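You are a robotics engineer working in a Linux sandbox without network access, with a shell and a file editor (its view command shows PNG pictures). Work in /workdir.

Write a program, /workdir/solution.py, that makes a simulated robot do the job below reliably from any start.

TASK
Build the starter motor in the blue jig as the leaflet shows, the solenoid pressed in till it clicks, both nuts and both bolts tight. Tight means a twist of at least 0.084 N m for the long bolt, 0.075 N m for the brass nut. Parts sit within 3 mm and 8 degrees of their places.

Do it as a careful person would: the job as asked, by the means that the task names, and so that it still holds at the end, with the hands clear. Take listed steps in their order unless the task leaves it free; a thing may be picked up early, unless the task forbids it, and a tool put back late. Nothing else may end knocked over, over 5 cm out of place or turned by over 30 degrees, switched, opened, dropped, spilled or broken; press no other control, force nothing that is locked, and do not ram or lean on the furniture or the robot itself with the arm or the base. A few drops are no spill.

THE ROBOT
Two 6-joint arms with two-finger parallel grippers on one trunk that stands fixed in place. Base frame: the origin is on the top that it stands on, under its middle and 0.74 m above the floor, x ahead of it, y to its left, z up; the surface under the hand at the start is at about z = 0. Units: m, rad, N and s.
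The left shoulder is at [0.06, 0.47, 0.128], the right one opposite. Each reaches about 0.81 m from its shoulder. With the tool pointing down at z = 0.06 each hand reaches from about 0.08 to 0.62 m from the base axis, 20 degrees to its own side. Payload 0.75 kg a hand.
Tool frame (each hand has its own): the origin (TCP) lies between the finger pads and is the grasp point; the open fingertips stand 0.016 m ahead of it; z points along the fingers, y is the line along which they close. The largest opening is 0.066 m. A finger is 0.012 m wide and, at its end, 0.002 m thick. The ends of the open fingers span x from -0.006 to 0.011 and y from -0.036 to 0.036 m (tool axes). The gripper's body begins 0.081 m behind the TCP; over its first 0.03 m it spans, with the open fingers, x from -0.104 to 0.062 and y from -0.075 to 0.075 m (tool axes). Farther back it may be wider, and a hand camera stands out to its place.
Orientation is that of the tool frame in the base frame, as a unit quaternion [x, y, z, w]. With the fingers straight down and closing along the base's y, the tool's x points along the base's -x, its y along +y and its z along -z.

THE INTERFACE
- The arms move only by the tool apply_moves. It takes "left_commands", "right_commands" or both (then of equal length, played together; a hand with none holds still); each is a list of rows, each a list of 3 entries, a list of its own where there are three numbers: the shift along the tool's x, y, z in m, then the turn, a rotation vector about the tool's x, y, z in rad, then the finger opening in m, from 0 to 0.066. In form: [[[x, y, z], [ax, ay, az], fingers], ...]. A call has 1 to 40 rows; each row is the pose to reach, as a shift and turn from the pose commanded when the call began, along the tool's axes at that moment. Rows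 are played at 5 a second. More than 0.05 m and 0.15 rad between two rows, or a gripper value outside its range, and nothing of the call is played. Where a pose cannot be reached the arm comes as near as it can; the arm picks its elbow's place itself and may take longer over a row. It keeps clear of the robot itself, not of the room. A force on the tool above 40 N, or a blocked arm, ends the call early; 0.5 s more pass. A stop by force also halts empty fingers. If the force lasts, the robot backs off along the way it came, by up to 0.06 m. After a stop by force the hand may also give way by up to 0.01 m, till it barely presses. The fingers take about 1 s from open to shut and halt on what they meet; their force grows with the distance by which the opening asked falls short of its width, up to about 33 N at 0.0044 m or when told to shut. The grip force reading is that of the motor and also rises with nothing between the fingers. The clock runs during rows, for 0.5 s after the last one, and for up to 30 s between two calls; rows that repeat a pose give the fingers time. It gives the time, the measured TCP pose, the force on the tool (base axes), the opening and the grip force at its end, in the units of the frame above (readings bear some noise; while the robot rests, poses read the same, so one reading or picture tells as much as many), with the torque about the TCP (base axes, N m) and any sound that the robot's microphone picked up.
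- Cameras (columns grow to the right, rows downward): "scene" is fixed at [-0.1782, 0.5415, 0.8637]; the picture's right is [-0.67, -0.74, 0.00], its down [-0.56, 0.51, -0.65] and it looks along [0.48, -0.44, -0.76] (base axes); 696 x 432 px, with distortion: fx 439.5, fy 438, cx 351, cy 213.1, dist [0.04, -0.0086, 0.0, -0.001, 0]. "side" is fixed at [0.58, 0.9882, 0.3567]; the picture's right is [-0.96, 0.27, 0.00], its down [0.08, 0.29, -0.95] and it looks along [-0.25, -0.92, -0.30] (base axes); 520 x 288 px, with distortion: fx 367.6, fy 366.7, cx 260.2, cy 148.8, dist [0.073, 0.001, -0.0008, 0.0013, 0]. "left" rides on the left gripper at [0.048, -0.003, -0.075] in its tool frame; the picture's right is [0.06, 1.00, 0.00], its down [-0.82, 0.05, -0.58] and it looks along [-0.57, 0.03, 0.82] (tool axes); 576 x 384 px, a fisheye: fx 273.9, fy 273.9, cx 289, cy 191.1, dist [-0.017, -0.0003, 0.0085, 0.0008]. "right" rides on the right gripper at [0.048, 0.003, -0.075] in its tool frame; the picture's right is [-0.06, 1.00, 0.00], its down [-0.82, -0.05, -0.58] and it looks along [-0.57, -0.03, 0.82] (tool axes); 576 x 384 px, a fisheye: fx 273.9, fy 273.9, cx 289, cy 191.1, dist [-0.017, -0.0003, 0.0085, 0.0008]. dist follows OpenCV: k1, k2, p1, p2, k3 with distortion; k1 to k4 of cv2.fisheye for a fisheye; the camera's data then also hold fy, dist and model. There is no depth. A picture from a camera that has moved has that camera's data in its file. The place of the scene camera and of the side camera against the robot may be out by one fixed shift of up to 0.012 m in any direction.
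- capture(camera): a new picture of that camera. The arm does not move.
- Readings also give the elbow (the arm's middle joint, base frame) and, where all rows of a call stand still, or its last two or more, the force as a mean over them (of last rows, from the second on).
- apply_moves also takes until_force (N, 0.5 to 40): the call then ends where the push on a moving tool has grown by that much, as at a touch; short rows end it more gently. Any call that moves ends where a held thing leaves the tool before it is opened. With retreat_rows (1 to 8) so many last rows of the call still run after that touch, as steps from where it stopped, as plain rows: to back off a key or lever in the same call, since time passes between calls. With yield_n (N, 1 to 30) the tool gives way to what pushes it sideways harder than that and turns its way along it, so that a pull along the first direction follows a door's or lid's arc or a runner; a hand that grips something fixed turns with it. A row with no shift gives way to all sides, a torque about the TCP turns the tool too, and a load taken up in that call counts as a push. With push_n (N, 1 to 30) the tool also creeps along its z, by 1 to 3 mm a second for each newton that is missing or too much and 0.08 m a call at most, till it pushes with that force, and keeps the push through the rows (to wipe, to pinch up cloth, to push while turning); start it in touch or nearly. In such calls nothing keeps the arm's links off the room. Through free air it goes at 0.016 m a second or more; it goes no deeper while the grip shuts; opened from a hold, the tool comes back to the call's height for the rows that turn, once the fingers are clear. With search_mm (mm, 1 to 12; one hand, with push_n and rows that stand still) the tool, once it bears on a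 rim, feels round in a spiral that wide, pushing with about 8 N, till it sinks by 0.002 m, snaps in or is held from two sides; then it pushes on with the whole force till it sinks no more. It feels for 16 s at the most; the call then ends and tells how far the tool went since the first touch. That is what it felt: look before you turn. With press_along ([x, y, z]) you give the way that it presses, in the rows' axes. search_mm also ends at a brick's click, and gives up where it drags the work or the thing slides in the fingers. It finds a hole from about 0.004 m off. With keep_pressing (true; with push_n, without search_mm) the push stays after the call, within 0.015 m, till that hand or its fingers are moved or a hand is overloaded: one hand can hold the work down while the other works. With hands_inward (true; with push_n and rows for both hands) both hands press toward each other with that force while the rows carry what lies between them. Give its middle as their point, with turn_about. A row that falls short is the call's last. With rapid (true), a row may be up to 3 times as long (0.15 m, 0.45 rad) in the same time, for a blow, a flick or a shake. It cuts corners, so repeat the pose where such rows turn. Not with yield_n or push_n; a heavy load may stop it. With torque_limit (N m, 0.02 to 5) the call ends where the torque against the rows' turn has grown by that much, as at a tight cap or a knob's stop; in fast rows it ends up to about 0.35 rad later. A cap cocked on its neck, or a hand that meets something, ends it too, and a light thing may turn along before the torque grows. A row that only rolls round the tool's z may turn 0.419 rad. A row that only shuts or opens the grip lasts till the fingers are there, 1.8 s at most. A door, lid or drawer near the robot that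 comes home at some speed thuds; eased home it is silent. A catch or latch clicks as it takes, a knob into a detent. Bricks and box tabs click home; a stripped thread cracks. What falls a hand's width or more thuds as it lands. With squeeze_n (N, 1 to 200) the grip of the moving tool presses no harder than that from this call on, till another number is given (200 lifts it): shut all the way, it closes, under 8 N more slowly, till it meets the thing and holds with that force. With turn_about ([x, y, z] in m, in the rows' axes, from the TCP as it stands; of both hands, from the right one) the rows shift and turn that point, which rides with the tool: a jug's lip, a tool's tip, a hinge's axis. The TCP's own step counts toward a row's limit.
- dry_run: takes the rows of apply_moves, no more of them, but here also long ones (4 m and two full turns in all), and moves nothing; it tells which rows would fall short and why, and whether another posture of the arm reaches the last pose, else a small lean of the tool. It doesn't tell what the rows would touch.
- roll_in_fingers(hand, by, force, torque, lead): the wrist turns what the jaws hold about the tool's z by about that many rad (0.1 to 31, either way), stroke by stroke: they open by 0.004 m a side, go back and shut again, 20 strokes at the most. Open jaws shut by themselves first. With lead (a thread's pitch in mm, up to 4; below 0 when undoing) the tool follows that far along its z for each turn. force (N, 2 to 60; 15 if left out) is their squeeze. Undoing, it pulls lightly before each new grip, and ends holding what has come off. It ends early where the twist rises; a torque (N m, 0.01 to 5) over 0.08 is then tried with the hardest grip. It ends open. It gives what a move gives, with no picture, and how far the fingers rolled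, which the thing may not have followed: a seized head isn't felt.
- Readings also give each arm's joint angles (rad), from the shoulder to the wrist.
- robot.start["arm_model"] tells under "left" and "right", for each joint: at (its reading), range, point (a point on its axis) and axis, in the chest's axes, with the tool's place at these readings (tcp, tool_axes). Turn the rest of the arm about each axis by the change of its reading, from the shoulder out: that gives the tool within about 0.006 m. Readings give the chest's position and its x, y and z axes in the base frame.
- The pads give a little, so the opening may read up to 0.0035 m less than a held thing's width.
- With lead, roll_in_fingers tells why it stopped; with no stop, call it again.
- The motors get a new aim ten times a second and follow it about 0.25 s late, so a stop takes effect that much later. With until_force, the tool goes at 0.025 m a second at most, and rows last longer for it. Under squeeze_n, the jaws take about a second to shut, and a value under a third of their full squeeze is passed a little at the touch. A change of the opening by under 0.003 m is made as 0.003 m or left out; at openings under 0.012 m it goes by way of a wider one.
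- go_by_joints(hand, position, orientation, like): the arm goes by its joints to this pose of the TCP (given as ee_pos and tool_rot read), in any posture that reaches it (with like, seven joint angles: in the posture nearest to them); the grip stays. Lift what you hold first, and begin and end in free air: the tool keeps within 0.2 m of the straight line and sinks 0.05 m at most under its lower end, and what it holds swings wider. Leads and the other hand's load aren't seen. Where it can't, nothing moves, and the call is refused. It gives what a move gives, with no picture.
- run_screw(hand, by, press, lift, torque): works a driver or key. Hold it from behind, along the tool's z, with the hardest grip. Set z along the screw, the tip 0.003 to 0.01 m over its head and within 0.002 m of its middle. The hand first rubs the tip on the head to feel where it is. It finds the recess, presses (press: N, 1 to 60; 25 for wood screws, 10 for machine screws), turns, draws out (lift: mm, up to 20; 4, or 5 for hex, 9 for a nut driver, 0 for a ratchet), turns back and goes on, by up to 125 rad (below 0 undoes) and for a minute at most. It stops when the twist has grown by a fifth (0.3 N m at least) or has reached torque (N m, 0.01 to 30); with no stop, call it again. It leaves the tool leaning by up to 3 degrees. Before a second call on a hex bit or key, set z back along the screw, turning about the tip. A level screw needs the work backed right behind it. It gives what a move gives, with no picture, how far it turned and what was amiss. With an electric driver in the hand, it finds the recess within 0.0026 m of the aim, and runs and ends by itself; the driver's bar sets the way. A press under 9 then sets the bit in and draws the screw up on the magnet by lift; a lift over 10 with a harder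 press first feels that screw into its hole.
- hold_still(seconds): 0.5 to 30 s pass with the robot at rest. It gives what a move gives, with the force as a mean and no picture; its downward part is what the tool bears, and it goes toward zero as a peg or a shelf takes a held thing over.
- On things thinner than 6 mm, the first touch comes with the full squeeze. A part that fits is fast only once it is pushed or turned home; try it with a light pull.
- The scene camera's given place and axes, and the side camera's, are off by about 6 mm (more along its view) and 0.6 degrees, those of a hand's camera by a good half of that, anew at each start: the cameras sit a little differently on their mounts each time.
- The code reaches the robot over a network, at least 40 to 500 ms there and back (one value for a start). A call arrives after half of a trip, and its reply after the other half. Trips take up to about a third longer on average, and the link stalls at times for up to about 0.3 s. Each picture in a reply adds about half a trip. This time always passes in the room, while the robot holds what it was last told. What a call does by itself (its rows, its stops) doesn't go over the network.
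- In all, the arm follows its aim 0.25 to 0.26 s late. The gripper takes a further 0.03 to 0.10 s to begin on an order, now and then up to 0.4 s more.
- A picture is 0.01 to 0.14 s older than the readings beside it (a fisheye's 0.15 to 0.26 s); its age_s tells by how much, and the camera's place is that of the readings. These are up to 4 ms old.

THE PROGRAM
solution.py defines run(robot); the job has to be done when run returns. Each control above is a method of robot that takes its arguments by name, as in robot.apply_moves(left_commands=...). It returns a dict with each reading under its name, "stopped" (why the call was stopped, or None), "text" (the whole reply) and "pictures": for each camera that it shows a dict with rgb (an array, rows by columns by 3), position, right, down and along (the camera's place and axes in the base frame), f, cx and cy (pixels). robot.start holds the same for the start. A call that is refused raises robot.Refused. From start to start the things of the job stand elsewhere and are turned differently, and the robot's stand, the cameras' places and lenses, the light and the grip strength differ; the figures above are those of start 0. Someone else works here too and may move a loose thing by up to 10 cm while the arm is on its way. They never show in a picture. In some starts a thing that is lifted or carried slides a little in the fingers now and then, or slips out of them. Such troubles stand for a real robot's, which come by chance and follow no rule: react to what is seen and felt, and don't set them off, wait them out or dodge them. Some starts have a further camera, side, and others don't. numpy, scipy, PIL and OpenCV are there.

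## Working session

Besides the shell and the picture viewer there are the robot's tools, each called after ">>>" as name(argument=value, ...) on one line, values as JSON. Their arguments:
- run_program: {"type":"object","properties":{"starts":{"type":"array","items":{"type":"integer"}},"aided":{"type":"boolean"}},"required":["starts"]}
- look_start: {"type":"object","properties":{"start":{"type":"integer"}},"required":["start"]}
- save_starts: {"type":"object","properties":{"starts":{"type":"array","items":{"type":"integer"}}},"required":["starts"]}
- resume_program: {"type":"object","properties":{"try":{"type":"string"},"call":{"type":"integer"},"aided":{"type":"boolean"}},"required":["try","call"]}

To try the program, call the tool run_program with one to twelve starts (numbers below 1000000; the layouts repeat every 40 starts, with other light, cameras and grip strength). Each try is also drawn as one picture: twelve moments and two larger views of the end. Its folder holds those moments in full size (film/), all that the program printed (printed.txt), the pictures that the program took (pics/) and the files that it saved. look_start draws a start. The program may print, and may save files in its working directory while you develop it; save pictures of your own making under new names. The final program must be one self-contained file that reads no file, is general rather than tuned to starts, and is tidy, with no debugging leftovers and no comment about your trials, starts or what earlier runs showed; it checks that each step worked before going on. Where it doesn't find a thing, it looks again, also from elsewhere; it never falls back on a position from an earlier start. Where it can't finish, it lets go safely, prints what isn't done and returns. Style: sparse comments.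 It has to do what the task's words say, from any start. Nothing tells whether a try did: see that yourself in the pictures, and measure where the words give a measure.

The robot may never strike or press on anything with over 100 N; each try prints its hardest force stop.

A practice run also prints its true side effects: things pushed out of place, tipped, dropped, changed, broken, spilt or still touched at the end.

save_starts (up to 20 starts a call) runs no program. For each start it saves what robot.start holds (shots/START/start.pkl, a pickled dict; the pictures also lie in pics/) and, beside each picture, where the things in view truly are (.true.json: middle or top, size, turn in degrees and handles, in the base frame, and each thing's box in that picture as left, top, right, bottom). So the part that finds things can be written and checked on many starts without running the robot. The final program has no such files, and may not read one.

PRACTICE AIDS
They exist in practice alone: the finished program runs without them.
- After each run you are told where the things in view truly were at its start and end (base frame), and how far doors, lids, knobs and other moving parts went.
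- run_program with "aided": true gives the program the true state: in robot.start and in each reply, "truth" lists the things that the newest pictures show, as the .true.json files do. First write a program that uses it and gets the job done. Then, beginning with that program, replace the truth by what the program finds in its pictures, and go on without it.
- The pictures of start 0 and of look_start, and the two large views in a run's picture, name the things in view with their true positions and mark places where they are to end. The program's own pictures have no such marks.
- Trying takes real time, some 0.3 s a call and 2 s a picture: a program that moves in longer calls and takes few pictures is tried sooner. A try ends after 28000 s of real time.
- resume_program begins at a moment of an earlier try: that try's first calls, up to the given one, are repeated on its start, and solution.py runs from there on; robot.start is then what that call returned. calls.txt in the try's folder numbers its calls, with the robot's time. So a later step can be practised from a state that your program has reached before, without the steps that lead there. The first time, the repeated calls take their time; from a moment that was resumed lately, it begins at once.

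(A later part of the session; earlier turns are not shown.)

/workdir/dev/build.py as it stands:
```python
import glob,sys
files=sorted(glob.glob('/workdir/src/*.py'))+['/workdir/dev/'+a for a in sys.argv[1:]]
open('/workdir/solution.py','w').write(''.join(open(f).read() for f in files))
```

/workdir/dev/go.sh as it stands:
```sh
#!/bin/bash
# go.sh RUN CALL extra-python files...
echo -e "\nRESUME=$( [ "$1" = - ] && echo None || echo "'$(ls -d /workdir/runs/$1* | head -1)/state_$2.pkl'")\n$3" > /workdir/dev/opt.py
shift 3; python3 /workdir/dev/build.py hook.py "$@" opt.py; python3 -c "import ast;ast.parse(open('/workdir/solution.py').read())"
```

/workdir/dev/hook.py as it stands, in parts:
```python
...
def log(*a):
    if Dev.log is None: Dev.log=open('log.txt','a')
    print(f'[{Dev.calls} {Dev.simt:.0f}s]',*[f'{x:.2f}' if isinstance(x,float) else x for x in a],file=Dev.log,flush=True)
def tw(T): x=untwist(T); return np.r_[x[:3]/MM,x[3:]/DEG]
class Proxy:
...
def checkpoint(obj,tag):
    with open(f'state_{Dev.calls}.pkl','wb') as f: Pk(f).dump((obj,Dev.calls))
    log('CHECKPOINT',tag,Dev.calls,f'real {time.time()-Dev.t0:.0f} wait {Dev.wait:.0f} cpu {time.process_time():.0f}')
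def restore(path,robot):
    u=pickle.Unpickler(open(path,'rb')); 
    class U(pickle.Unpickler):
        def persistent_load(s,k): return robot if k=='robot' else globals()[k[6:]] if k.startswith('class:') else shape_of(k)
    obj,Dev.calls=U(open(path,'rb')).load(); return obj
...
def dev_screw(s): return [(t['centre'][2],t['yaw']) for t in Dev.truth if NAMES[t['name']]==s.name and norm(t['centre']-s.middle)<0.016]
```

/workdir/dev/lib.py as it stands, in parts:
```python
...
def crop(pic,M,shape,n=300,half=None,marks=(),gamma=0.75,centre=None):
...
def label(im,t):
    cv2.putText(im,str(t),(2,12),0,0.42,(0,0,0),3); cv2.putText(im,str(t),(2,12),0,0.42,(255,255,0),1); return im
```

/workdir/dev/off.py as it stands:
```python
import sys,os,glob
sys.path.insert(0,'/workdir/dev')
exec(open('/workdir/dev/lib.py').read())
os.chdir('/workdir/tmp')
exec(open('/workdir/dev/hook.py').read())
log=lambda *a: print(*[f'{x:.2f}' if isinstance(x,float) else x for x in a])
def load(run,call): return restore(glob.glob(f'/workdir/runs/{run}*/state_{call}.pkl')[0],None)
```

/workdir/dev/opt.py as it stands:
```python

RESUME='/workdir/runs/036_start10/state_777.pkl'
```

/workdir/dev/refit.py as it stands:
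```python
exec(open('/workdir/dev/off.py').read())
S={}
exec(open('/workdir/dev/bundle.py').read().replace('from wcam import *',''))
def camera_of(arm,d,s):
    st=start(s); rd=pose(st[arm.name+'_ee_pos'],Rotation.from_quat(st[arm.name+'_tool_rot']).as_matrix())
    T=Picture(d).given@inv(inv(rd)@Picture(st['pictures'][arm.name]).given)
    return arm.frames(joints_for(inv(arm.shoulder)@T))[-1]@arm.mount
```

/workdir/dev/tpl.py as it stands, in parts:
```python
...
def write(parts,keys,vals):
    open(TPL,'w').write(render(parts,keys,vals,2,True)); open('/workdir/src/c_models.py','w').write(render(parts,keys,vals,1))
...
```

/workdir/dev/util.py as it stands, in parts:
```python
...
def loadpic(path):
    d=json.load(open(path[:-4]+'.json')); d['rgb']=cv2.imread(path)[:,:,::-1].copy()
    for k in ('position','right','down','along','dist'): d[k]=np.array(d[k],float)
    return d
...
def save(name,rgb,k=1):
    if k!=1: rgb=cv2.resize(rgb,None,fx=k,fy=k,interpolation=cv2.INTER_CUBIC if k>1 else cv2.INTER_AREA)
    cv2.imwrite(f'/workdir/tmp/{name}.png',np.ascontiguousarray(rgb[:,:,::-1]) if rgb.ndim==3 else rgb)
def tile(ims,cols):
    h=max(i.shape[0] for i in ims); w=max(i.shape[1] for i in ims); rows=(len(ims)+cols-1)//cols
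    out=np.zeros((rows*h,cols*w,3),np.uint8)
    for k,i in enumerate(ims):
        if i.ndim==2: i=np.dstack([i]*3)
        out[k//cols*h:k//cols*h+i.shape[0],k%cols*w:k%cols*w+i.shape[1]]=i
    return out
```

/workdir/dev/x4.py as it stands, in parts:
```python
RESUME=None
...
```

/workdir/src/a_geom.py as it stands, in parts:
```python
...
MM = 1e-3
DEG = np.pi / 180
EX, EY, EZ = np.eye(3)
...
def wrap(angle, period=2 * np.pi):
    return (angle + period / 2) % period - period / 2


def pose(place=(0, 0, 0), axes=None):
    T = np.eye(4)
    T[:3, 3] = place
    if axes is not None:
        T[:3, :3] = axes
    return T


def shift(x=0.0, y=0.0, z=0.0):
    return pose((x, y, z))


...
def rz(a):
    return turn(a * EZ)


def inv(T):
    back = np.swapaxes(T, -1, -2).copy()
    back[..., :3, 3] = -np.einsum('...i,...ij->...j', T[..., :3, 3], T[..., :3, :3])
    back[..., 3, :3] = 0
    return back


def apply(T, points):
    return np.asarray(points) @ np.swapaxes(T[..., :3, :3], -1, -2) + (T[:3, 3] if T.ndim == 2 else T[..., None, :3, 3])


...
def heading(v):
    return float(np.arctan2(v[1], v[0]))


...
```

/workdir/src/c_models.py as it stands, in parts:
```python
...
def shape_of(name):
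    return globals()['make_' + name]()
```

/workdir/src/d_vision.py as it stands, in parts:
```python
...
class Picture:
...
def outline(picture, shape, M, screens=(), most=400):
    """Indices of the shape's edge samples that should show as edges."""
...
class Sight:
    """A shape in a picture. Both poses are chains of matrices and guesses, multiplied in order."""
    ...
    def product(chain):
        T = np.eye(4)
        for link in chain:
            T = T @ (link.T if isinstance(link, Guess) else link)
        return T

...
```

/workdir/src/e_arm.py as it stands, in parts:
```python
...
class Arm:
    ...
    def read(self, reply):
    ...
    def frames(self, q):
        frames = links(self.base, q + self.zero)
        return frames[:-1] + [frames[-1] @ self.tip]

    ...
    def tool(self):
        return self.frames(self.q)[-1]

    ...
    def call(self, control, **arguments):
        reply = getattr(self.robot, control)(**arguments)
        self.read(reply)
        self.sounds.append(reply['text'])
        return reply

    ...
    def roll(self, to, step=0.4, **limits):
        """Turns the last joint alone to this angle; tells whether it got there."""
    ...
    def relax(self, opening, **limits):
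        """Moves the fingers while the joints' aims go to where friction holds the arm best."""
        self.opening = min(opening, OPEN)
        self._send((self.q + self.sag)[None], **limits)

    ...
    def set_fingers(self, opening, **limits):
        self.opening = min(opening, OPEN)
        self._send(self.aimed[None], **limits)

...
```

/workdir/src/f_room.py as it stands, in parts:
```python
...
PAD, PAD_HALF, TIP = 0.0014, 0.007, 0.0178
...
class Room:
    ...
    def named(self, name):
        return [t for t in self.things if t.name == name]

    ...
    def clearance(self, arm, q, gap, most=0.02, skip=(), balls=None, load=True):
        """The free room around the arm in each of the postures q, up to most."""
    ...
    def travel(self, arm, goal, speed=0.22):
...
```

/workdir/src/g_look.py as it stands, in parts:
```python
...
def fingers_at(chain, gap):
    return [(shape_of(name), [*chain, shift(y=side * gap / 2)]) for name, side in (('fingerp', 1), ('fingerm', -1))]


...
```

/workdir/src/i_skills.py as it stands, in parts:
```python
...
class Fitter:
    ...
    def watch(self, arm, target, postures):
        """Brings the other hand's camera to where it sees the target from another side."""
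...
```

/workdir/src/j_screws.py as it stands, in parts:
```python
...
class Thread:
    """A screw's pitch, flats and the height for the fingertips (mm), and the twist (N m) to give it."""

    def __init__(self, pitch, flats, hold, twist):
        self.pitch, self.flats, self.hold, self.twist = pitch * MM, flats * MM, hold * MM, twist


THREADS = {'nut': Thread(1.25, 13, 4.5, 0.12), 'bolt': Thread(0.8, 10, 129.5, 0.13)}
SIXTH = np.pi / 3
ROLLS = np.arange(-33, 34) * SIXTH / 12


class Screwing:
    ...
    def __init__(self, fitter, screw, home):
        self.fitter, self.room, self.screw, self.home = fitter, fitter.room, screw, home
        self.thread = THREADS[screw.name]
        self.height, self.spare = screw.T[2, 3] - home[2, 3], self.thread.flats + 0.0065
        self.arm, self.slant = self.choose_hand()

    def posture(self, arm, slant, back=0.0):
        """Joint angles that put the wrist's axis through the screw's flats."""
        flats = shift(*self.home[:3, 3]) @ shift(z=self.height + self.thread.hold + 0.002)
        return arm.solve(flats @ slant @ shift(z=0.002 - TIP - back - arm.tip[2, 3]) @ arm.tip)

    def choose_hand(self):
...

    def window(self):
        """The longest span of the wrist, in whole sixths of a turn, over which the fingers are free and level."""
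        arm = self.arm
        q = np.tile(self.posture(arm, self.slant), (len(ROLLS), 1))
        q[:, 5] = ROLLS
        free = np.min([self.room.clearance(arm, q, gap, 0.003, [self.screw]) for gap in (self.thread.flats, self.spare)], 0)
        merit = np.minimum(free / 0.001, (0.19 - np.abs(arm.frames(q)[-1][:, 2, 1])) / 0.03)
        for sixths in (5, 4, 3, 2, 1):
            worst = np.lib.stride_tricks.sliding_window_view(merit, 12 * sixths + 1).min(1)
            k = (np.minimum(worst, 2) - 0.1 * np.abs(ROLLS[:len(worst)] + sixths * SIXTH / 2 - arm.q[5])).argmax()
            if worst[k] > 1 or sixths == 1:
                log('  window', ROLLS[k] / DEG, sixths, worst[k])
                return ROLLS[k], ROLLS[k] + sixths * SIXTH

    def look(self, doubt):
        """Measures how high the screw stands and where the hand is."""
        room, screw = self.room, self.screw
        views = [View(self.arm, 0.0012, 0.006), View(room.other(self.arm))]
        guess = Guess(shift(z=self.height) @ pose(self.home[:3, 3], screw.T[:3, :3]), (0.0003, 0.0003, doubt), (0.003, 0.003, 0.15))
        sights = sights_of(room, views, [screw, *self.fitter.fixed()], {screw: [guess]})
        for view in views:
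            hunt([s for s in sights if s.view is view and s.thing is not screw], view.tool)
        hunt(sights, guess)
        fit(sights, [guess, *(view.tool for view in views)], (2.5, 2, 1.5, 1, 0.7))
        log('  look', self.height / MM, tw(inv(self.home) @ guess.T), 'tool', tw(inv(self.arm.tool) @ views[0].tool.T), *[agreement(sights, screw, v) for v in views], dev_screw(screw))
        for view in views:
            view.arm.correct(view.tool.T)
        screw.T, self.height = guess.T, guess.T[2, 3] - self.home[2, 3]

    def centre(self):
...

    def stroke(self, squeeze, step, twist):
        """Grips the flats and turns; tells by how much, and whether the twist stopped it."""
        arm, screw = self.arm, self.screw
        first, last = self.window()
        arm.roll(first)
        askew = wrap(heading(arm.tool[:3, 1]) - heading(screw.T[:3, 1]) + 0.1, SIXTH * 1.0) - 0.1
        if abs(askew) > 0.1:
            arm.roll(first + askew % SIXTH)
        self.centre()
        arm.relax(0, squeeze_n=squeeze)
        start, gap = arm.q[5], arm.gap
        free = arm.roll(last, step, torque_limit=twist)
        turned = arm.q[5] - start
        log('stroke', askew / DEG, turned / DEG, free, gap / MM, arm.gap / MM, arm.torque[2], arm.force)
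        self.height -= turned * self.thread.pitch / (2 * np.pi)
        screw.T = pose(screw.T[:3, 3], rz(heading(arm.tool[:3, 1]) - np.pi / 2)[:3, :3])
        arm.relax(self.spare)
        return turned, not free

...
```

>>> resume_program(try="036_start10", call=777, aided=true)

```text
start 10: the program ran to its end; ended at 1194 s after 162 calls; force stops 0; side effects: st solenoid is still touched; picture: runs/038_start10/film.png
truly, at the start (base frame, m): nose casting middle [0.315, 0.212, 0.035], turned -102.0 degrees; pinion clutch middle [0.567, 0.224, 0.038], turned -176.0 degrees; ring gear middle [0.583, 0.362, 0.013], turned -61.0 degrees; planet carrier middle [0.252, 0.357, 0.038], turned 127.0 degrees; planet gear middle [0.239, 0.086, 0.006], turned -24.0 degrees; planet gear middle [0.184, 0.111, 0.006], turned 162.0 degrees; planet gear middle [0.206, 0.251, 0.006], turned 96.0 degrees; bearing plate middle [0.442, 0.015, 0.005], turned 166.0 degrees; armature middle [0.472, 0.42, 0.06], turned -100.0 degrees; magnet barrel middle [0.583, -0.402, 0.045], turned 69.0 degrees; solenoid plunger middle [0.224, -0.331, 0.022], turned -32.0 degrees; brush plate middle [0.252, -0.21, 0.016], turned -154.0 degrees; brush cover middle [0.19, -0.082, 0.02], turned -88.0 degrees; new solenoid middle [0.398, -0.414, 0.026], turned 106.0 degrees; long bolt middle [0.478, -0.195, 0.071], turned -111.0 degrees; long bolt middle [0.463, -0.236, 0.071], turned -111.0 degrees
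truly, at the end (base frame, m): nose casting middle [0.323, -0.045, 0.079], turned -90.0 degrees; armature middle [0.326, -0.031, 0.167], turned -73.0 degrees; magnet barrel middle [0.325, -0.03, 0.155], turned 128.0 degrees; brush plate middle [0.325, -0.051, 0.198], turned -90.0 degrees; brush cover middle [0.19, -0.082, 0.02], turned -88.0 degrees; new solenoid middle [0.325, -0.094, 0.153], turned -90.0 degrees; long bolt middle [0.478, -0.195, 0.071], turned -111.0 degrees; long bolt middle [0.463, -0.236, 0.071], turned -111.0 degrees; brass nut middle [0.341, -0.096, 0.19], turned 93.0 degrees; brass nut middle [0.324, 0.073, 0.005], turned 23.0 degrees; square block middle [0.296, -0.234, 0.012], turned -101.0 degrees; bolt block middle [0.471, -0.216, 0.021], turned -111.0 degrees; starter leaflet middle [0.644, -0.034, 0.133], turned -89.0 degrees; shaft block middle [0.48, 0.24, 0.021], turned -90.0 degrees
```

```bash
cd /workdir; cat runs/038_start10/log.txt | cut -c1-170; cat runs/038_start10/printed.txt
```

```text
[780 1007s] driver 1 0.00 0.15
[782 1009s]   window -135.00 5 2.00
[785 1017s]   look 8.85 [  0.1   0.3   9.1   0.7  -0.4 120.6] tool [ 1.2  0.4  0.6  0.  -0.1  0.2] 0.75 0.60 [(0.198, 89.0)]
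[785 1017s]   centre [ -1.4  -0.8 -12.2]
[786 1020s]   centre [0.4 0.3 0.1]
[787 1020s]   window -165.00 5 1.99
[789 1022s]   centre [1.  0.9 0.1]
[790 1023s]   centre [-0.1  0.2 -1.6]
[791 1024s]   centre [ 0.4 -0.1 -0.6]
[793 1030s] stroke 6.88 292.90 True 12.40 12.40 -0.02 [-0.9 -1.5  0. ]
[796 1032s]   look 8.08 [ 0.1 -0.   8.6 -0.1  0.   8.6] tool [ 0.2 -0.4 -0.7 -0.1  0.3 -0.1] 0.68 0.54 [(0.197, 159.0)]
[796 1032s]   window -135.00 5 2.01
[798 1036s]   centre [ 0.8  0.6 -2.1]
[799 1037s]   centre [-0.2  0.5 -1.8]
[800 1038s]   centre [-0.6  0.2  0.8]
[803 1045s] stroke -31.18 271.18 True 12.40 12.40 0.05 [-0.6 -1.   0.1]
[804 1046s]   window -135.00 5 1.99
[805 1050s]   centre [ 1.  -0.6 -0.2]
[806 1050s]   centre [-1.   0.7  1.4]
[807 1051s]   centre [-0.3  0.4 -0.9]
[810 1059s] stroke -0.37 299.49 True 12.40 12.40 0.01 [0.7 0.2 0.4]
[813 1060s]   look 6.66 [  0.2  -0.    6.4  -0.    0.  -21.6] tool [-0.3  0.6  0.6  0.   0.5 -0.3] 0.60 0.51 [(0.195, -51.0)]
[813 1060s]   window -135.00 5 1.89
[814 1064s]   centre [ 0.3  0.1 -1.6]
[815 1065s]   centre [ 0.4 -0.3 -0.5]
[817 1071s] stroke -0.56 299.20 True 12.70 12.40 0.07 [ 0.7 -0.6  0.2]
[820 1072s]   look 5.38 [  0.2   0.    5.1  -0.1   0.1 -20.7] tool [-0.  -0.2  0.3 -0.   0.1 -0. ] 0.62 0.52 [(0.194, 9.0)]
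[820 1072s]   window -130.00 3 1.84
[822 1077s]   centre [ 0.4  0.1 -1.2]
[823 1078s]   centre [ 0.4 -0.6 -0.9]
[824 1079s]   centre [ 0.3 -0.6 -0.9]
[827 1083s] stroke -6.86 126.28 True 12.60 12.60 0.03 [ 2.1  0.7 -0.2]
[828 1085s]   window -130.00 3 1.47
[829 1087s]   centre [-0.2  0.6  1.2]
[830 1088s]   centre [-0.4 -0.2 -2.4]
[831 1089s]   centre [ 0.1 -0.6 -0.1]
[833 1093s] stroke -1.14 178.88 True 12.70 12.40 0.02 [-0.9 -1.6 -0.8]
[836 1094s]   look 4.05 [ 0.3 -0.   4.   0.  -0.  93. ] tool [-0.4  0.1 -0.4  0.6  0.8  0.4] 0.72 0.56 [(0.193, 65.0)]
[836 1094s]   window -130.00 3 1.02
[837 1097s]   centre [ 0.8  0.7 -1. ]
[838 1098s]   centre [-0.  -0.4  2.4]
[839 1098s]   centre [ 0.3 -0.1  1.7]
[842 1104s] stroke -0.61 179.51 True 12.60 12.60 0.01 [ 0.3  0.1 -0.4]
[843 1104s]   window -120.00 2 1.02
[845 1108s]   centre [0.8 0.6 0.3]
[846 1109s]   centre [-0.  -0.2 -1.3]
[847 1110s]   centre [ 1.1 -0.1  0.2]
[850 1113s] stroke -10.68 70.59 True 12.70 12.40 0.03 [1.9 2.2 1.2]
[851 1114s]   window -65.00 1 2.00
[852 1116s]   centre [-0.4  0.2  0.4]
[854 1118s] stroke 3.87 59.19 True 12.60 12.40 0.03 [ 2.1  2.  -0.1]
[857 1120s]   look 2.94 [  0.    0.1   3.    0.   -0.1 148.7] tool [-0.2 -0.1 -0.7  0.2  0.  -0.1] 0.54 0.61 [(0.191, 118.0)]
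[857 1120s]   window -65.00 1 2.00
[858 1121s]   centre [-0.2  0.3 -0.1]
[860 1124s] stroke -1.24 59.59 True 12.40 12.40 0.04 [4.1 5.7 1.4]
[861 1126s]   window -65.00 1 1.99
[862 1127s]   centre [-0.1  0.8 -0.1]
[864 1130s] stroke -0.73 59.42 True 12.40 12.40 0.03 [ 0.2  1.8 -0.1]
[865 1131s]   window -70.00 1 1.99
[866 1133s]   centre [-0.1  1.  -0.5]
[867 1133s]   centre [-0.3  0.6 -0.5]
[869 1136s] stroke 4.34 59.59 True 12.60 12.60 0.05 [1.5 1.6 0.2]
[870 1138s]   window -70.00 1 2.01
[871 1139s]   centre [ 0.4  1.1 -0.6]
[872 1140s]   centre [-0.2  0.6  1.6]
[873 1141s]   centre [ 0.4  0.2 -0.6]
[875 1144s] stroke -0.81 59.24 True 12.40 12.40 0.02 [ 1.4  2.6 -0.1]
[876 1145s]   window -70.00 1 1.99
[877 1146s]   centre [-0.1  0.8 -1.8]
[878 1147s]   centre [0.2 0.3 0.8]
[880 1150s] stroke -0.79 59.19 True 12.40 12.40 0.02 [ 1.3  1.3 -0.1]
[883 1151s]   look 2.02 [  0.4  -0.3   2.   -0.    0.1 155.4] tool [-0.5 -0.1  0.4  0.   0.1 -0.2] 0.60 0.50 [(0.19, -177.0)]
[883 1151s]   window -70.00 1 1.98
[884 1153s]   centre [-0.4  0.6  1.1]
[885 1154s]   centre [-1.4 -0.8 -0.5]
[886 1155s]   centre [-0.3 -1.   0.8]
[889 1158s] stroke -2.87 59.19 True 12.70 12.40 0.07 [ 0.7 -0.6  0. ]
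[890 1159s]   window -70.00 1 2.00
[891 1160s]   centre [ 0.1  0.4 -0. ]
[893 1162s]   reply apply_moves stopped in row 3 (right hand): the torque grew by the amount asked; the commanded pose is now the measured one stopped in row 3 (right han
[893 1162s] stroke -0.97 24.98 False 12.40 12.70 -0.02 [-1.4 -2.6 -0.6]
[896 1164s]   look 1.69 [   0.3    0.1    1.7    0.     0.  -169.9] tool [-0.   0.1  0.   0.1  0.   0.1] 0.66 0.52 [(0.19, 100.0)]
[896 1164s] CHECKPOINT seat 896 real 225 wait 196 cpu 6
[900 1167s] 0 -42.40 281.55 [-170.  110.  140.] 12.00 32.80 [(0.19, 97.0)]
[903 1169s] 1 -37.99 209.68 [-160.  230.  130.] 11.10 32.80 [(0.19, 94.0)]
[906 1171s] 2 -33.98 207.81 [-10. -30.  50.] 7.20 33.30 [(0.19, 93.0)]
[909 1173s] 3 -29.79 175.94 [-180.   50.   70.] 7.00 33.10 [(0.19, 93.0)]
[912 1175s] 4 -25.78 174.07 [-130.   90.   50.] 7.20 33.50 [(0.19, 93.0)]
[915 1177s] 5 -22.17 242.20 [-140.   60.   60.] 7.20 33.80 [(0.19, 93.0)]
[918 1179s] 6 -18.22 250.34 [-200.   50.  100.] 7.00 33.00 [(0.19, 93.0)]
[921 1181s] 7 -14.09 228.47 [-120.   20.  110.] 7.00 33.10 [(0.19, 93.0)]
[924 1183s] 8 -10.03 216.60 [-110.   40.  130.] 7.20 32.70 [(0.19, 93.0)]
[927 1185s] 9 -6.02 214.73 [-120.    0.  100.] 7.20 33.00 [(0.19, 93.0)]
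[930 1187s] 10 -2.01 212.86 [-140.   50.   60.] 7.20 32.50 [(0.19, 93.0)]
[933 1190s] 11 2.41 140.99 [-80. 140.  40.] 7.00 33.00 [(0.19, 93.0)]
[936 1192s] 12 6.02 209.13 [-150.   40.   60.] 7.20 33.20 [(0.19, 93.0)]
[939 1194s] 13 9.68 267.26 [-150.   60.  110.] 7.20 33.20 [(0.19, 93.0)]
[939 1194s] CHECKPOINT x 939 real 308 wait 279 cpu 6
```

```bash
cd /workdir; cat > tmp/t.py <<'E'
exec(open('/workdir/dev/refit.py').read())
f=load('038',896); room=f.room; arm=room.arms[0]
fs=sorted(glob.glob('/workdir/runs/038*/pics/*_left.png'),key=lambda p:int(p.split('/')[-1].split('_')[0]))[-16:]; fs=fs[:6]
ims=[]
for p in fs:
    d=loadpic(p); M=inv(arm.tool@arm.mount)@room.named('solenoid')[0].T
    ims.append(label(crop(Picture(d),M,shape_of('nut'),420,half=0.03,centre=(0.002,0.016,0.088)),p[-12:-9]))
save('o',tile(ims,3)); a=room.arms[1]; print((a.aimed-a.q)*1000,a.sag*1000,a.play*1000)
E
python3 tmp/t.py; grep -n "right_ee_pos\|right_wrist" runs/038_start10/calls.txt | tail -3; tail -3 runs/038_start10/calls.txt
```

```text
[ -2.7 -16.9  -6.    2.4   5.2   2.3] [  0.5 -19.7  -6.8   2.    1.5   0.3] [ 2.5 12.5  8.5  2.7  3.9  2.3]
937 1192.6 s apply_moves
938 1193.7 s hold_still
939 1193.8 s capture
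```

View /workdir/tmp/o.png

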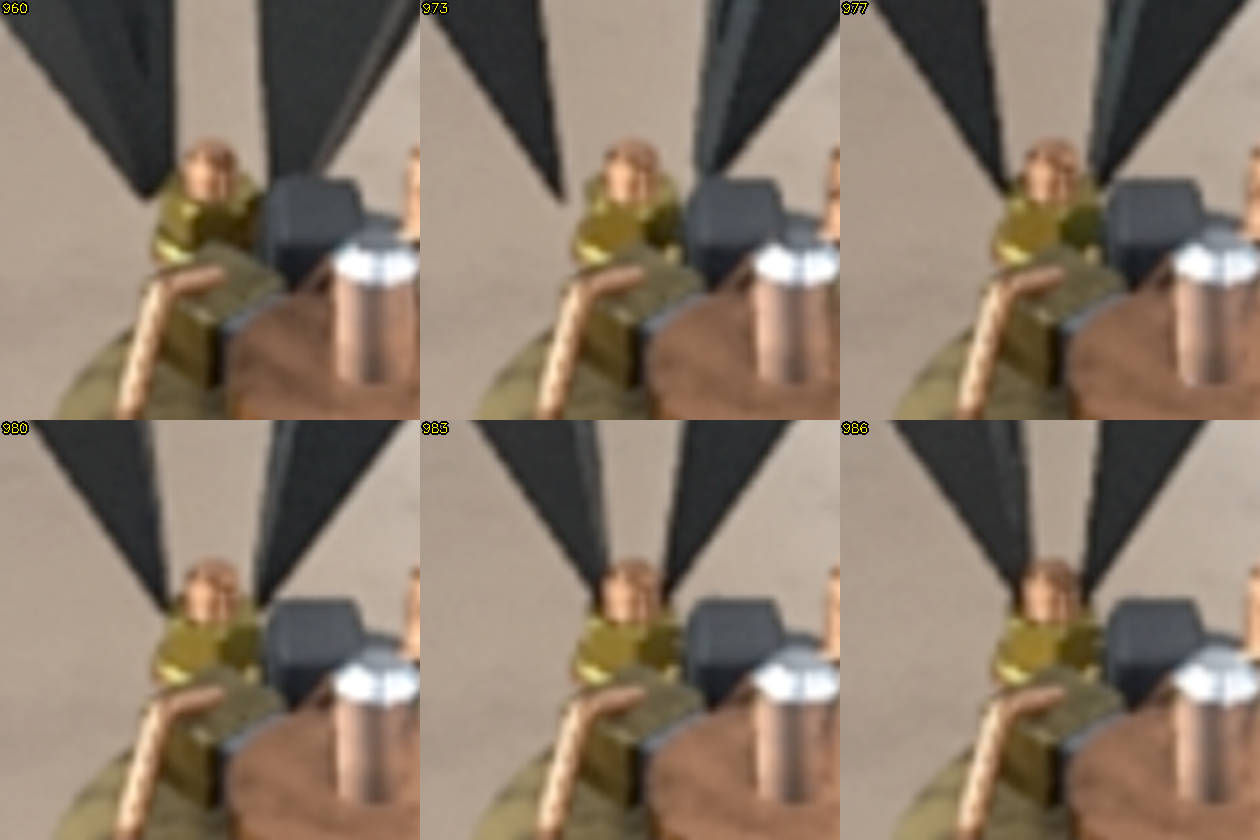

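```bash
cd /workdir; cat > tmp/t.py <<'E'
exec(open('/workdir/dev/refit.py').read())
f=load('038',896); room=f.room; l,r=room.arms
fs=sorted(glob.glob('/workdir/runs/038*/pics/*.png'),key=lambda p:int(p.split('/')[-1].split('_')[0]))
k=[i for i,p in enumerate(fs) if '973_' in p][0]; ims=[]; S=room.named('solenoid')[0].T; nut=f.sc.screw
print(tw(inv(S)@r.tool),tw(inv(S)@nut.T),r.gap)
for arm,p in ((l,fs[k]),(r,fs[k-1])):
    pic=Picture(loadpic(p)); C=inv(arm.tool@arm.mount); marks=[]
    for sh,M in [(shape_of('nut'),C@nut.T),(shape_of('solenoid'),C@S)]+[(s,C@Sight.product(c)) for s,c in fingers_at([r.tool],r.gap)]:
        marks.append((apply(M,sh.points[outline(pic,sh,M,most=3000)]),(255,0,0)))
    ims.append(crop(pic,C@S,shape_of('nut'),700,half=0.03,centre=(0.002,0.016,0.088),marks=marks))
save('o',tile(ims,2))
E
python3 tmp/t.py
```

```text
[   4.2   15.7  106.4 -179.2  -12.2   -0.2] [   2.4   16.    82.3    0.     0.  -169.9] 0.0196
```

View /workdir/tmp/o.png

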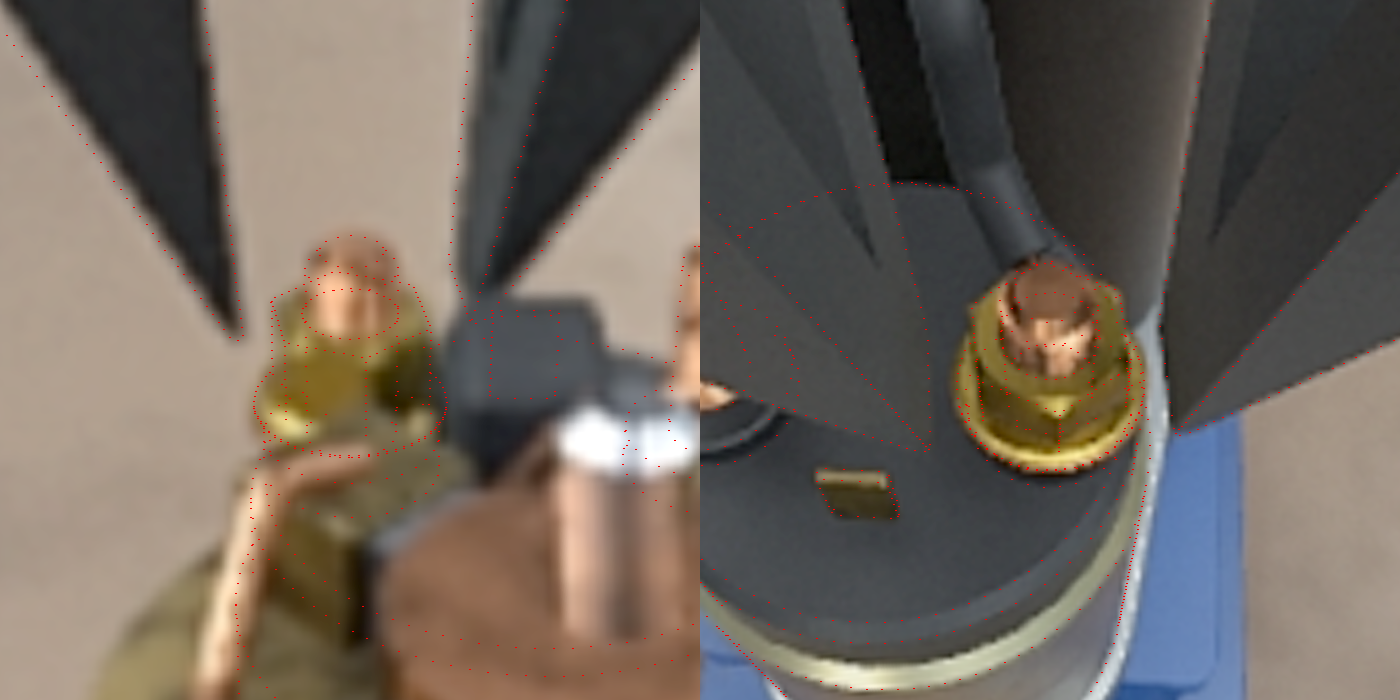

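```bash
cd /workdir; python3 - <<'E'
t=open('src/j_screws.py').read()
a=t.index('    def window('); b=t.index('    def look(')
t=t[:a]+'''    def window(self, most):
        """The longest span of the wrist that starts on two flats and keeps the fingers free and level."""
        arm = self.arm
        q = self.posture(arm, self.slant)
        flat = wrap(q[5] + heading(arm.frames(q)[-1][:3, 1]) - heading(self.screw.T[:3, 1]), SIXTH)
        steps = np.arange(-42, 42)
        steps = steps[np.abs(flat + steps * SIXTH / 12) < 2.9]
        q = np.c_[np.tile(q[:5], (len(steps), 1)), flat + steps * SIXTH / 12]
        free = np.min([self.room.clearance(arm, q, gap, 0.003, [self.screw]) for gap in (self.thread.flats, self.spare)], 0)
        merit = np.minimum(free / 0.001, (0.21 - np.abs(arm.frames(q)[-1][:, 2, 1])) / 0.03)
        spans = [(min(merit[i:j + 1].min(), 1) * 100 + j - i + min(merit[i:j + 1].min(), 2) - abs(q[i, 5] - arm.q[5]) / 10, i, j)
                 for i in np.flatnonzero(steps % 12 == 0) for j in range(i + 5, min(i + int(most / 5), len(q) - 1) + 1)]
        _, i, j = max(spans)
        log('  window', q[i, 5] / DEG, q[j, 5] / DEG, merit[i:j + 1].min())
        return q[i, 5], q[j, 5]

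'''+t[b:]
a=t.index('    def stroke(')
t=t[:a]+'''    def stroke(self, hard):
        """Grips the flats and turns; tells by how much, and whether the twist stopped it."""
        arm, screw, thread = self.arm, self.screw, self.thread
        self.hold = thread.deep if hard or self.height < 0.001 else thread.hold
        first, last = self.window(30 if hard else 300)
        arm.roll(first)
        self.centre()
        arm.relax(0, squeeze_n=200 if hard else 10)
        start, gap = arm.q[5], arm.gap
        step = 0.04 if hard else 0.15 if self.height < 0.0006 + (last - first) * thread.pitch / 6 else 0.4
        free = arm.roll(last, step, torque_limit=thread.twist if hard else 0.05)
        turned, held = arm.q[5] - start, abs(arm.gap - thread.flats) < 0.002
        log('stroke', hard, turned / DEG, free, gap / MM, arm.gap / MM, arm.torque[2], arm.force, (arm.tool[2, 3] - TIP - self.home[2, 3] - self.height) / MM)
        self.height -= turned * thread.pitch / (2 * np.pi)
        screw.T = pose(screw.T[:3, 3], rz(heading(arm.tool[:3, 1]) - np.pi / 2)[:3, :3])
        arm.relax(self.spare)
        return turned, held and not free

    def run(self):
        arm, room = self.arm, self.room
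        q = np.r_[self.posture(arm, self.slant)[:5], 0]
        self.fitter.watch(arm, apply(self.screw.T, self.hold * EZ), [arm.q, q])
        arm.set_fingers(self.spare + 0.006)
        room.travel(arm, np.r_[self.posture(arm, self.slant, 0.015)[:5], self.window(300)[0]])
        self.look(0.002)
        self.centre()
        arm.set_fingers(self.spare)
        rolled, hard = 0, False
        for n in range(120):
            turned, stopped = self.stroke(hard)
            rolled += turned
            if stopped or rolled > 5:
                self.look(0.0007)
                rolled = 0
            if hard and stopped and turned < 0.25:
                return
            hard = stopped
'''
t=t.replace('''    def __init__(self, pitch, flats, hold, twist):
        self.pitch, self.flats, self.hold, self.twist = pitch * MM, flats * MM, hold * MM, twist''','''    def __init__(self, pitch, flats, hold, deep, twist):
        self.pitch, self.flats, self.hold, self.deep, self.twist = pitch * MM, flats * MM, hold * MM, deep * MM, twist''')
t=t.replace("Thread(1.25, 13, 4.5, 0.12), 'bolt': Thread(0.8, 10, 129.5, 0.13)","Thread(1.25, 13, 4, 2.6, 0.11), 'bolt': Thread(0.8, 10, 128.5, 127.5, 0.12)")
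t=t.replace("self.height + self.thread.hold + 0.002","self.height + self.hold + 0.002").replace("        self.arm, self.slant = self.choose_hand()","        self.hold = self.thread.hold\n        self.arm, self.slant = self.choose_hand()")
t=t.replace("ROLLS = np.arange(-33, 34) * SIXTH / 12\n","")
open('src/j_screws.py','w').write(t)
E
cat > dev/x6.py <<'E'

def run(robot):
    robot=Proxy(robot)
    try:
        f=restore(RESUME,robot); room=f.room; arm=room.arms[1]; sc=f.sc; nut=sc.screw; sc.thread=THREADS['nut']; sc.home=shift(z=0.0017)@sc.home; sc.height-=0.0017
        for i in range(3): sc.stroke(True); sc.look(0.0005)
        a,b=sc.window(30); arm.roll(a); sc.centre()
        arm.relax(0,squeeze_n=200)
        for i in range(12):
            arm.roll(arm.aimed[5]+3*DEG); tq=[]
            for k in range(4): r=arm.call('hold_still',seconds=0.5); tq.append(arm.torque[2])
            robot.capture(camera='left'); log(i,arm.q[5]/DEG,(arm.aimed[5]-arm.q[5])*1e4,np.mean(tq)*1000,arm.gap/MM,arm.squeeze,dev_screw(nut))
        checkpoint(f,'x')
    except Exception: traceback.print_exc(file=sys.stdout)
E
dev/go.sh 038 896 "" x4.py x5.py x6.py
```

```text
(no output)
```

>>> resume_program(try="038_start10", call=896, aided=true)

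```text
start 10: the program ran to its end; ended at 1265 s after 104 calls; force stops 0; side effects: st nut is still touched; picture: runs/039_start10/film.png
truly, at the start (base frame, m): nose casting middle [0.315, 0.212, 0.035], turned -102.0 degrees; pinion clutch middle [0.567, 0.224, 0.038], turned -176.0 degrees; ring gear middle [0.583, 0.362, 0.013], turned -61.0 degrees; planet carrier middle [0.252, 0.357, 0.038], turned 127.0 degrees; planet gear middle [0.239, 0.086, 0.006], turned -24.0 degrees; planet gear middle [0.184, 0.111, 0.006], turned 162.0 degrees; planet gear middle [0.206, 0.251, 0.006], turned 96.0 degrees; bearing plate middle [0.442, 0.015, 0.005], turned 166.0 degrees; armature middle [0.472, 0.42, 0.06], turned -100.0 degrees; magnet barrel middle [0.583, -0.402, 0.045], turned 69.0 degrees; solenoid plunger middle [0.224, -0.331, 0.022], turned -32.0 degrees; brush plate middle [0.252, -0.21, 0.016], turned -154.0 degrees; brush cover middle [0.19, -0.082, 0.02], turned -88.0 degrees; new solenoid middle [0.398, -0.414, 0.026], turned 106.0 degrees; long bolt middle [0.478, -0.195, 0.071], turned -111.0 degrees; long bolt middle [0.463, -0.236, 0.071], turned -111.0 degrees
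truly, at the end (base frame, m): nose casting middle [0.323, -0.045, 0.079], turned -90.0 degrees; armature middle [0.325, -0.031, 0.167], turned -73.0 degrees; magnet barrel middle [0.325, -0.031, 0.155], turned 127.0 degrees; brush plate middle [0.325, -0.052, 0.198], turned -90.0 degrees; brush cover middle [0.19, -0.082, 0.02], turned -88.0 degrees; new solenoid middle [0.325, -0.095, 0.153], turned -90.0 degrees; long bolt middle [0.478, -0.195, 0.071], turned -111.0 degrees; long bolt middle [0.463, -0.236, 0.071], turned -111.0 degrees; brass nut middle [0.34, -0.097, 0.19], turned 89.0 degrees; brass nut middle [0.324, 0.073, 0.005], turned 23.0 degrees; square block middle [0.296, -0.234, 0.012], turned -101.0 degrees; bolt block middle [0.471, -0.216, 0.021], turned -111.0 degrees; starter leaflet middle [0.644, -0.034, 0.133], turned -89.0 degrees; shaft block middle [0.48, 0.24, 0.021], turned -90.0 degrees
```

```bash
cd /workdir; cat runs/039_start10/log.txt | cut -c1-170; cat runs/039_start10/printed.txt
```

```text
[896 0s]   window -107.11 -77.11 1.77
[897 1166s]   centre [ 0.2  0.8 -4.5]
[898 1168s]   centre [-0.3 -1.4 -1.8]
[899 1168s]   centre [ 0.  -1.3 -4.6]
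[902 1172s]   reply apply_moves stopped in row 4 (right hand): the torque grew by the amount asked; the commanded pose is now the measured one stopped in row 4 (right han
[902 1172s] stroke True 4.70 False 12.20 12.20 -0.08 [-0.2 -0.4  0.2] 4.26
[905 1174s]   look -0.01 [   0.2    0.3    0.1    0.    -0.  -108.3] tool [ 0.1 -0.4 -0.1  0.   0.1 -0. ] 0.57 0.48 [(0.19, 97.0)]
[905 1174s]   window -108.71 -78.71 1.41
[906 1175s]   centre [ 1.9 -0.5 -4. ]
[907 1176s]   centre [ 0.1  0.6 -3.6]
[908 1178s]   centre [ 0.3  0.5 -3.4]
[911 1184s] stroke True 29.68 True 11.20 7.20 0.14 [ 2.2  3.3 -1.5] 8.70
[914 1186s]   look 0.03 [  -0.3    0.4    0.2    0.     0.1 -117.7] tool [ 0.2 -0.1 -0.1 -0.1 -0.1  0.2] 0.53 0.50 [(0.19, 101.0)]
[914 1186s]   window -99.45 -69.45 2.19
[915 1187s]   centre [ 2.  -1.5 -8.4]
[916 1188s]   centre [-0.1  0.1 -4.1]
[917 1190s]   centre [ 0.8  1.6 -3.3]
[920 1195s]   reply apply_moves stopped in row 8 (right hand): the torque grew by the amount asked; the commanded pose is now the measured one stopped in row 8 (right han
[920 1195s] stroke True 12.03 False 12.40 12.40 0.04 [-0.8 -1.2  0.4] 4.14
[923 1196s]   look 0.13 [  -0.1    0.4    0.4   -0.1    0.1 -127.7] tool [-0.  -0.2 -0.2 -0.1 -0.1  0. ] 0.55 0.30 [(0.19, 89.0)]
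[923 1196s]   window -89.52 -59.52 2.13
[924 1198s]   centre [-0.  -0.7 -2.4]
[925 1199s]   centre [ 0.2 -0.6 -1.9]
[926 1200s]   centre [ 0.1 -0.3 -1. ]
[934 1207s] 0 -86.80 227.01 290.00 12.70 33.50 [(0.19, 89.0)]
[940 1212s] 1 -84.00 260.61 255.00 13.00 33.30 [(0.19, 89.0)]
[946 1217s] 2 -80.67 204.21 270.00 13.30 33.20 [(0.19, 89.0)]
[952 1223s] 3 -77.92 247.81 252.50 13.50 33.30 [(0.19, 89.0)]
[958 1228s] 4 -74.48 171.41 185.00 13.70 32.70 [(0.19, 89.0)]
[964 1233s] 5 -71.10 105.01 157.50 13.80 32.80 [(0.19, 89.0)]
[970 1239s] 6 -67.72 38.61 122.50 13.80 33.10 [(0.19, 89.0)]
[976 1244s] 7 -64.80 52.20 100.00 13.80 32.50 [(0.19, 89.0)]
[982 1249s] 8 -61.71 35.80 45.00 13.70 33.10 [(0.19, 89.0)]
[988 1254s] 9 -58.50 -0.60 42.50 13.50 33.60 [(0.19, 89.0)]
[994 1260s] 10 -55.00 -87.00 -15.00 13.30 33.10 [(0.19, 89.0)]
[1000 1265s] 11 -52.02 -83.40 -22.50 13.20 32.70 [(0.19, 89.0)]
[1000 1265s] CHECKPOINT x 1000 real 370 wait 187 cpu 3
```

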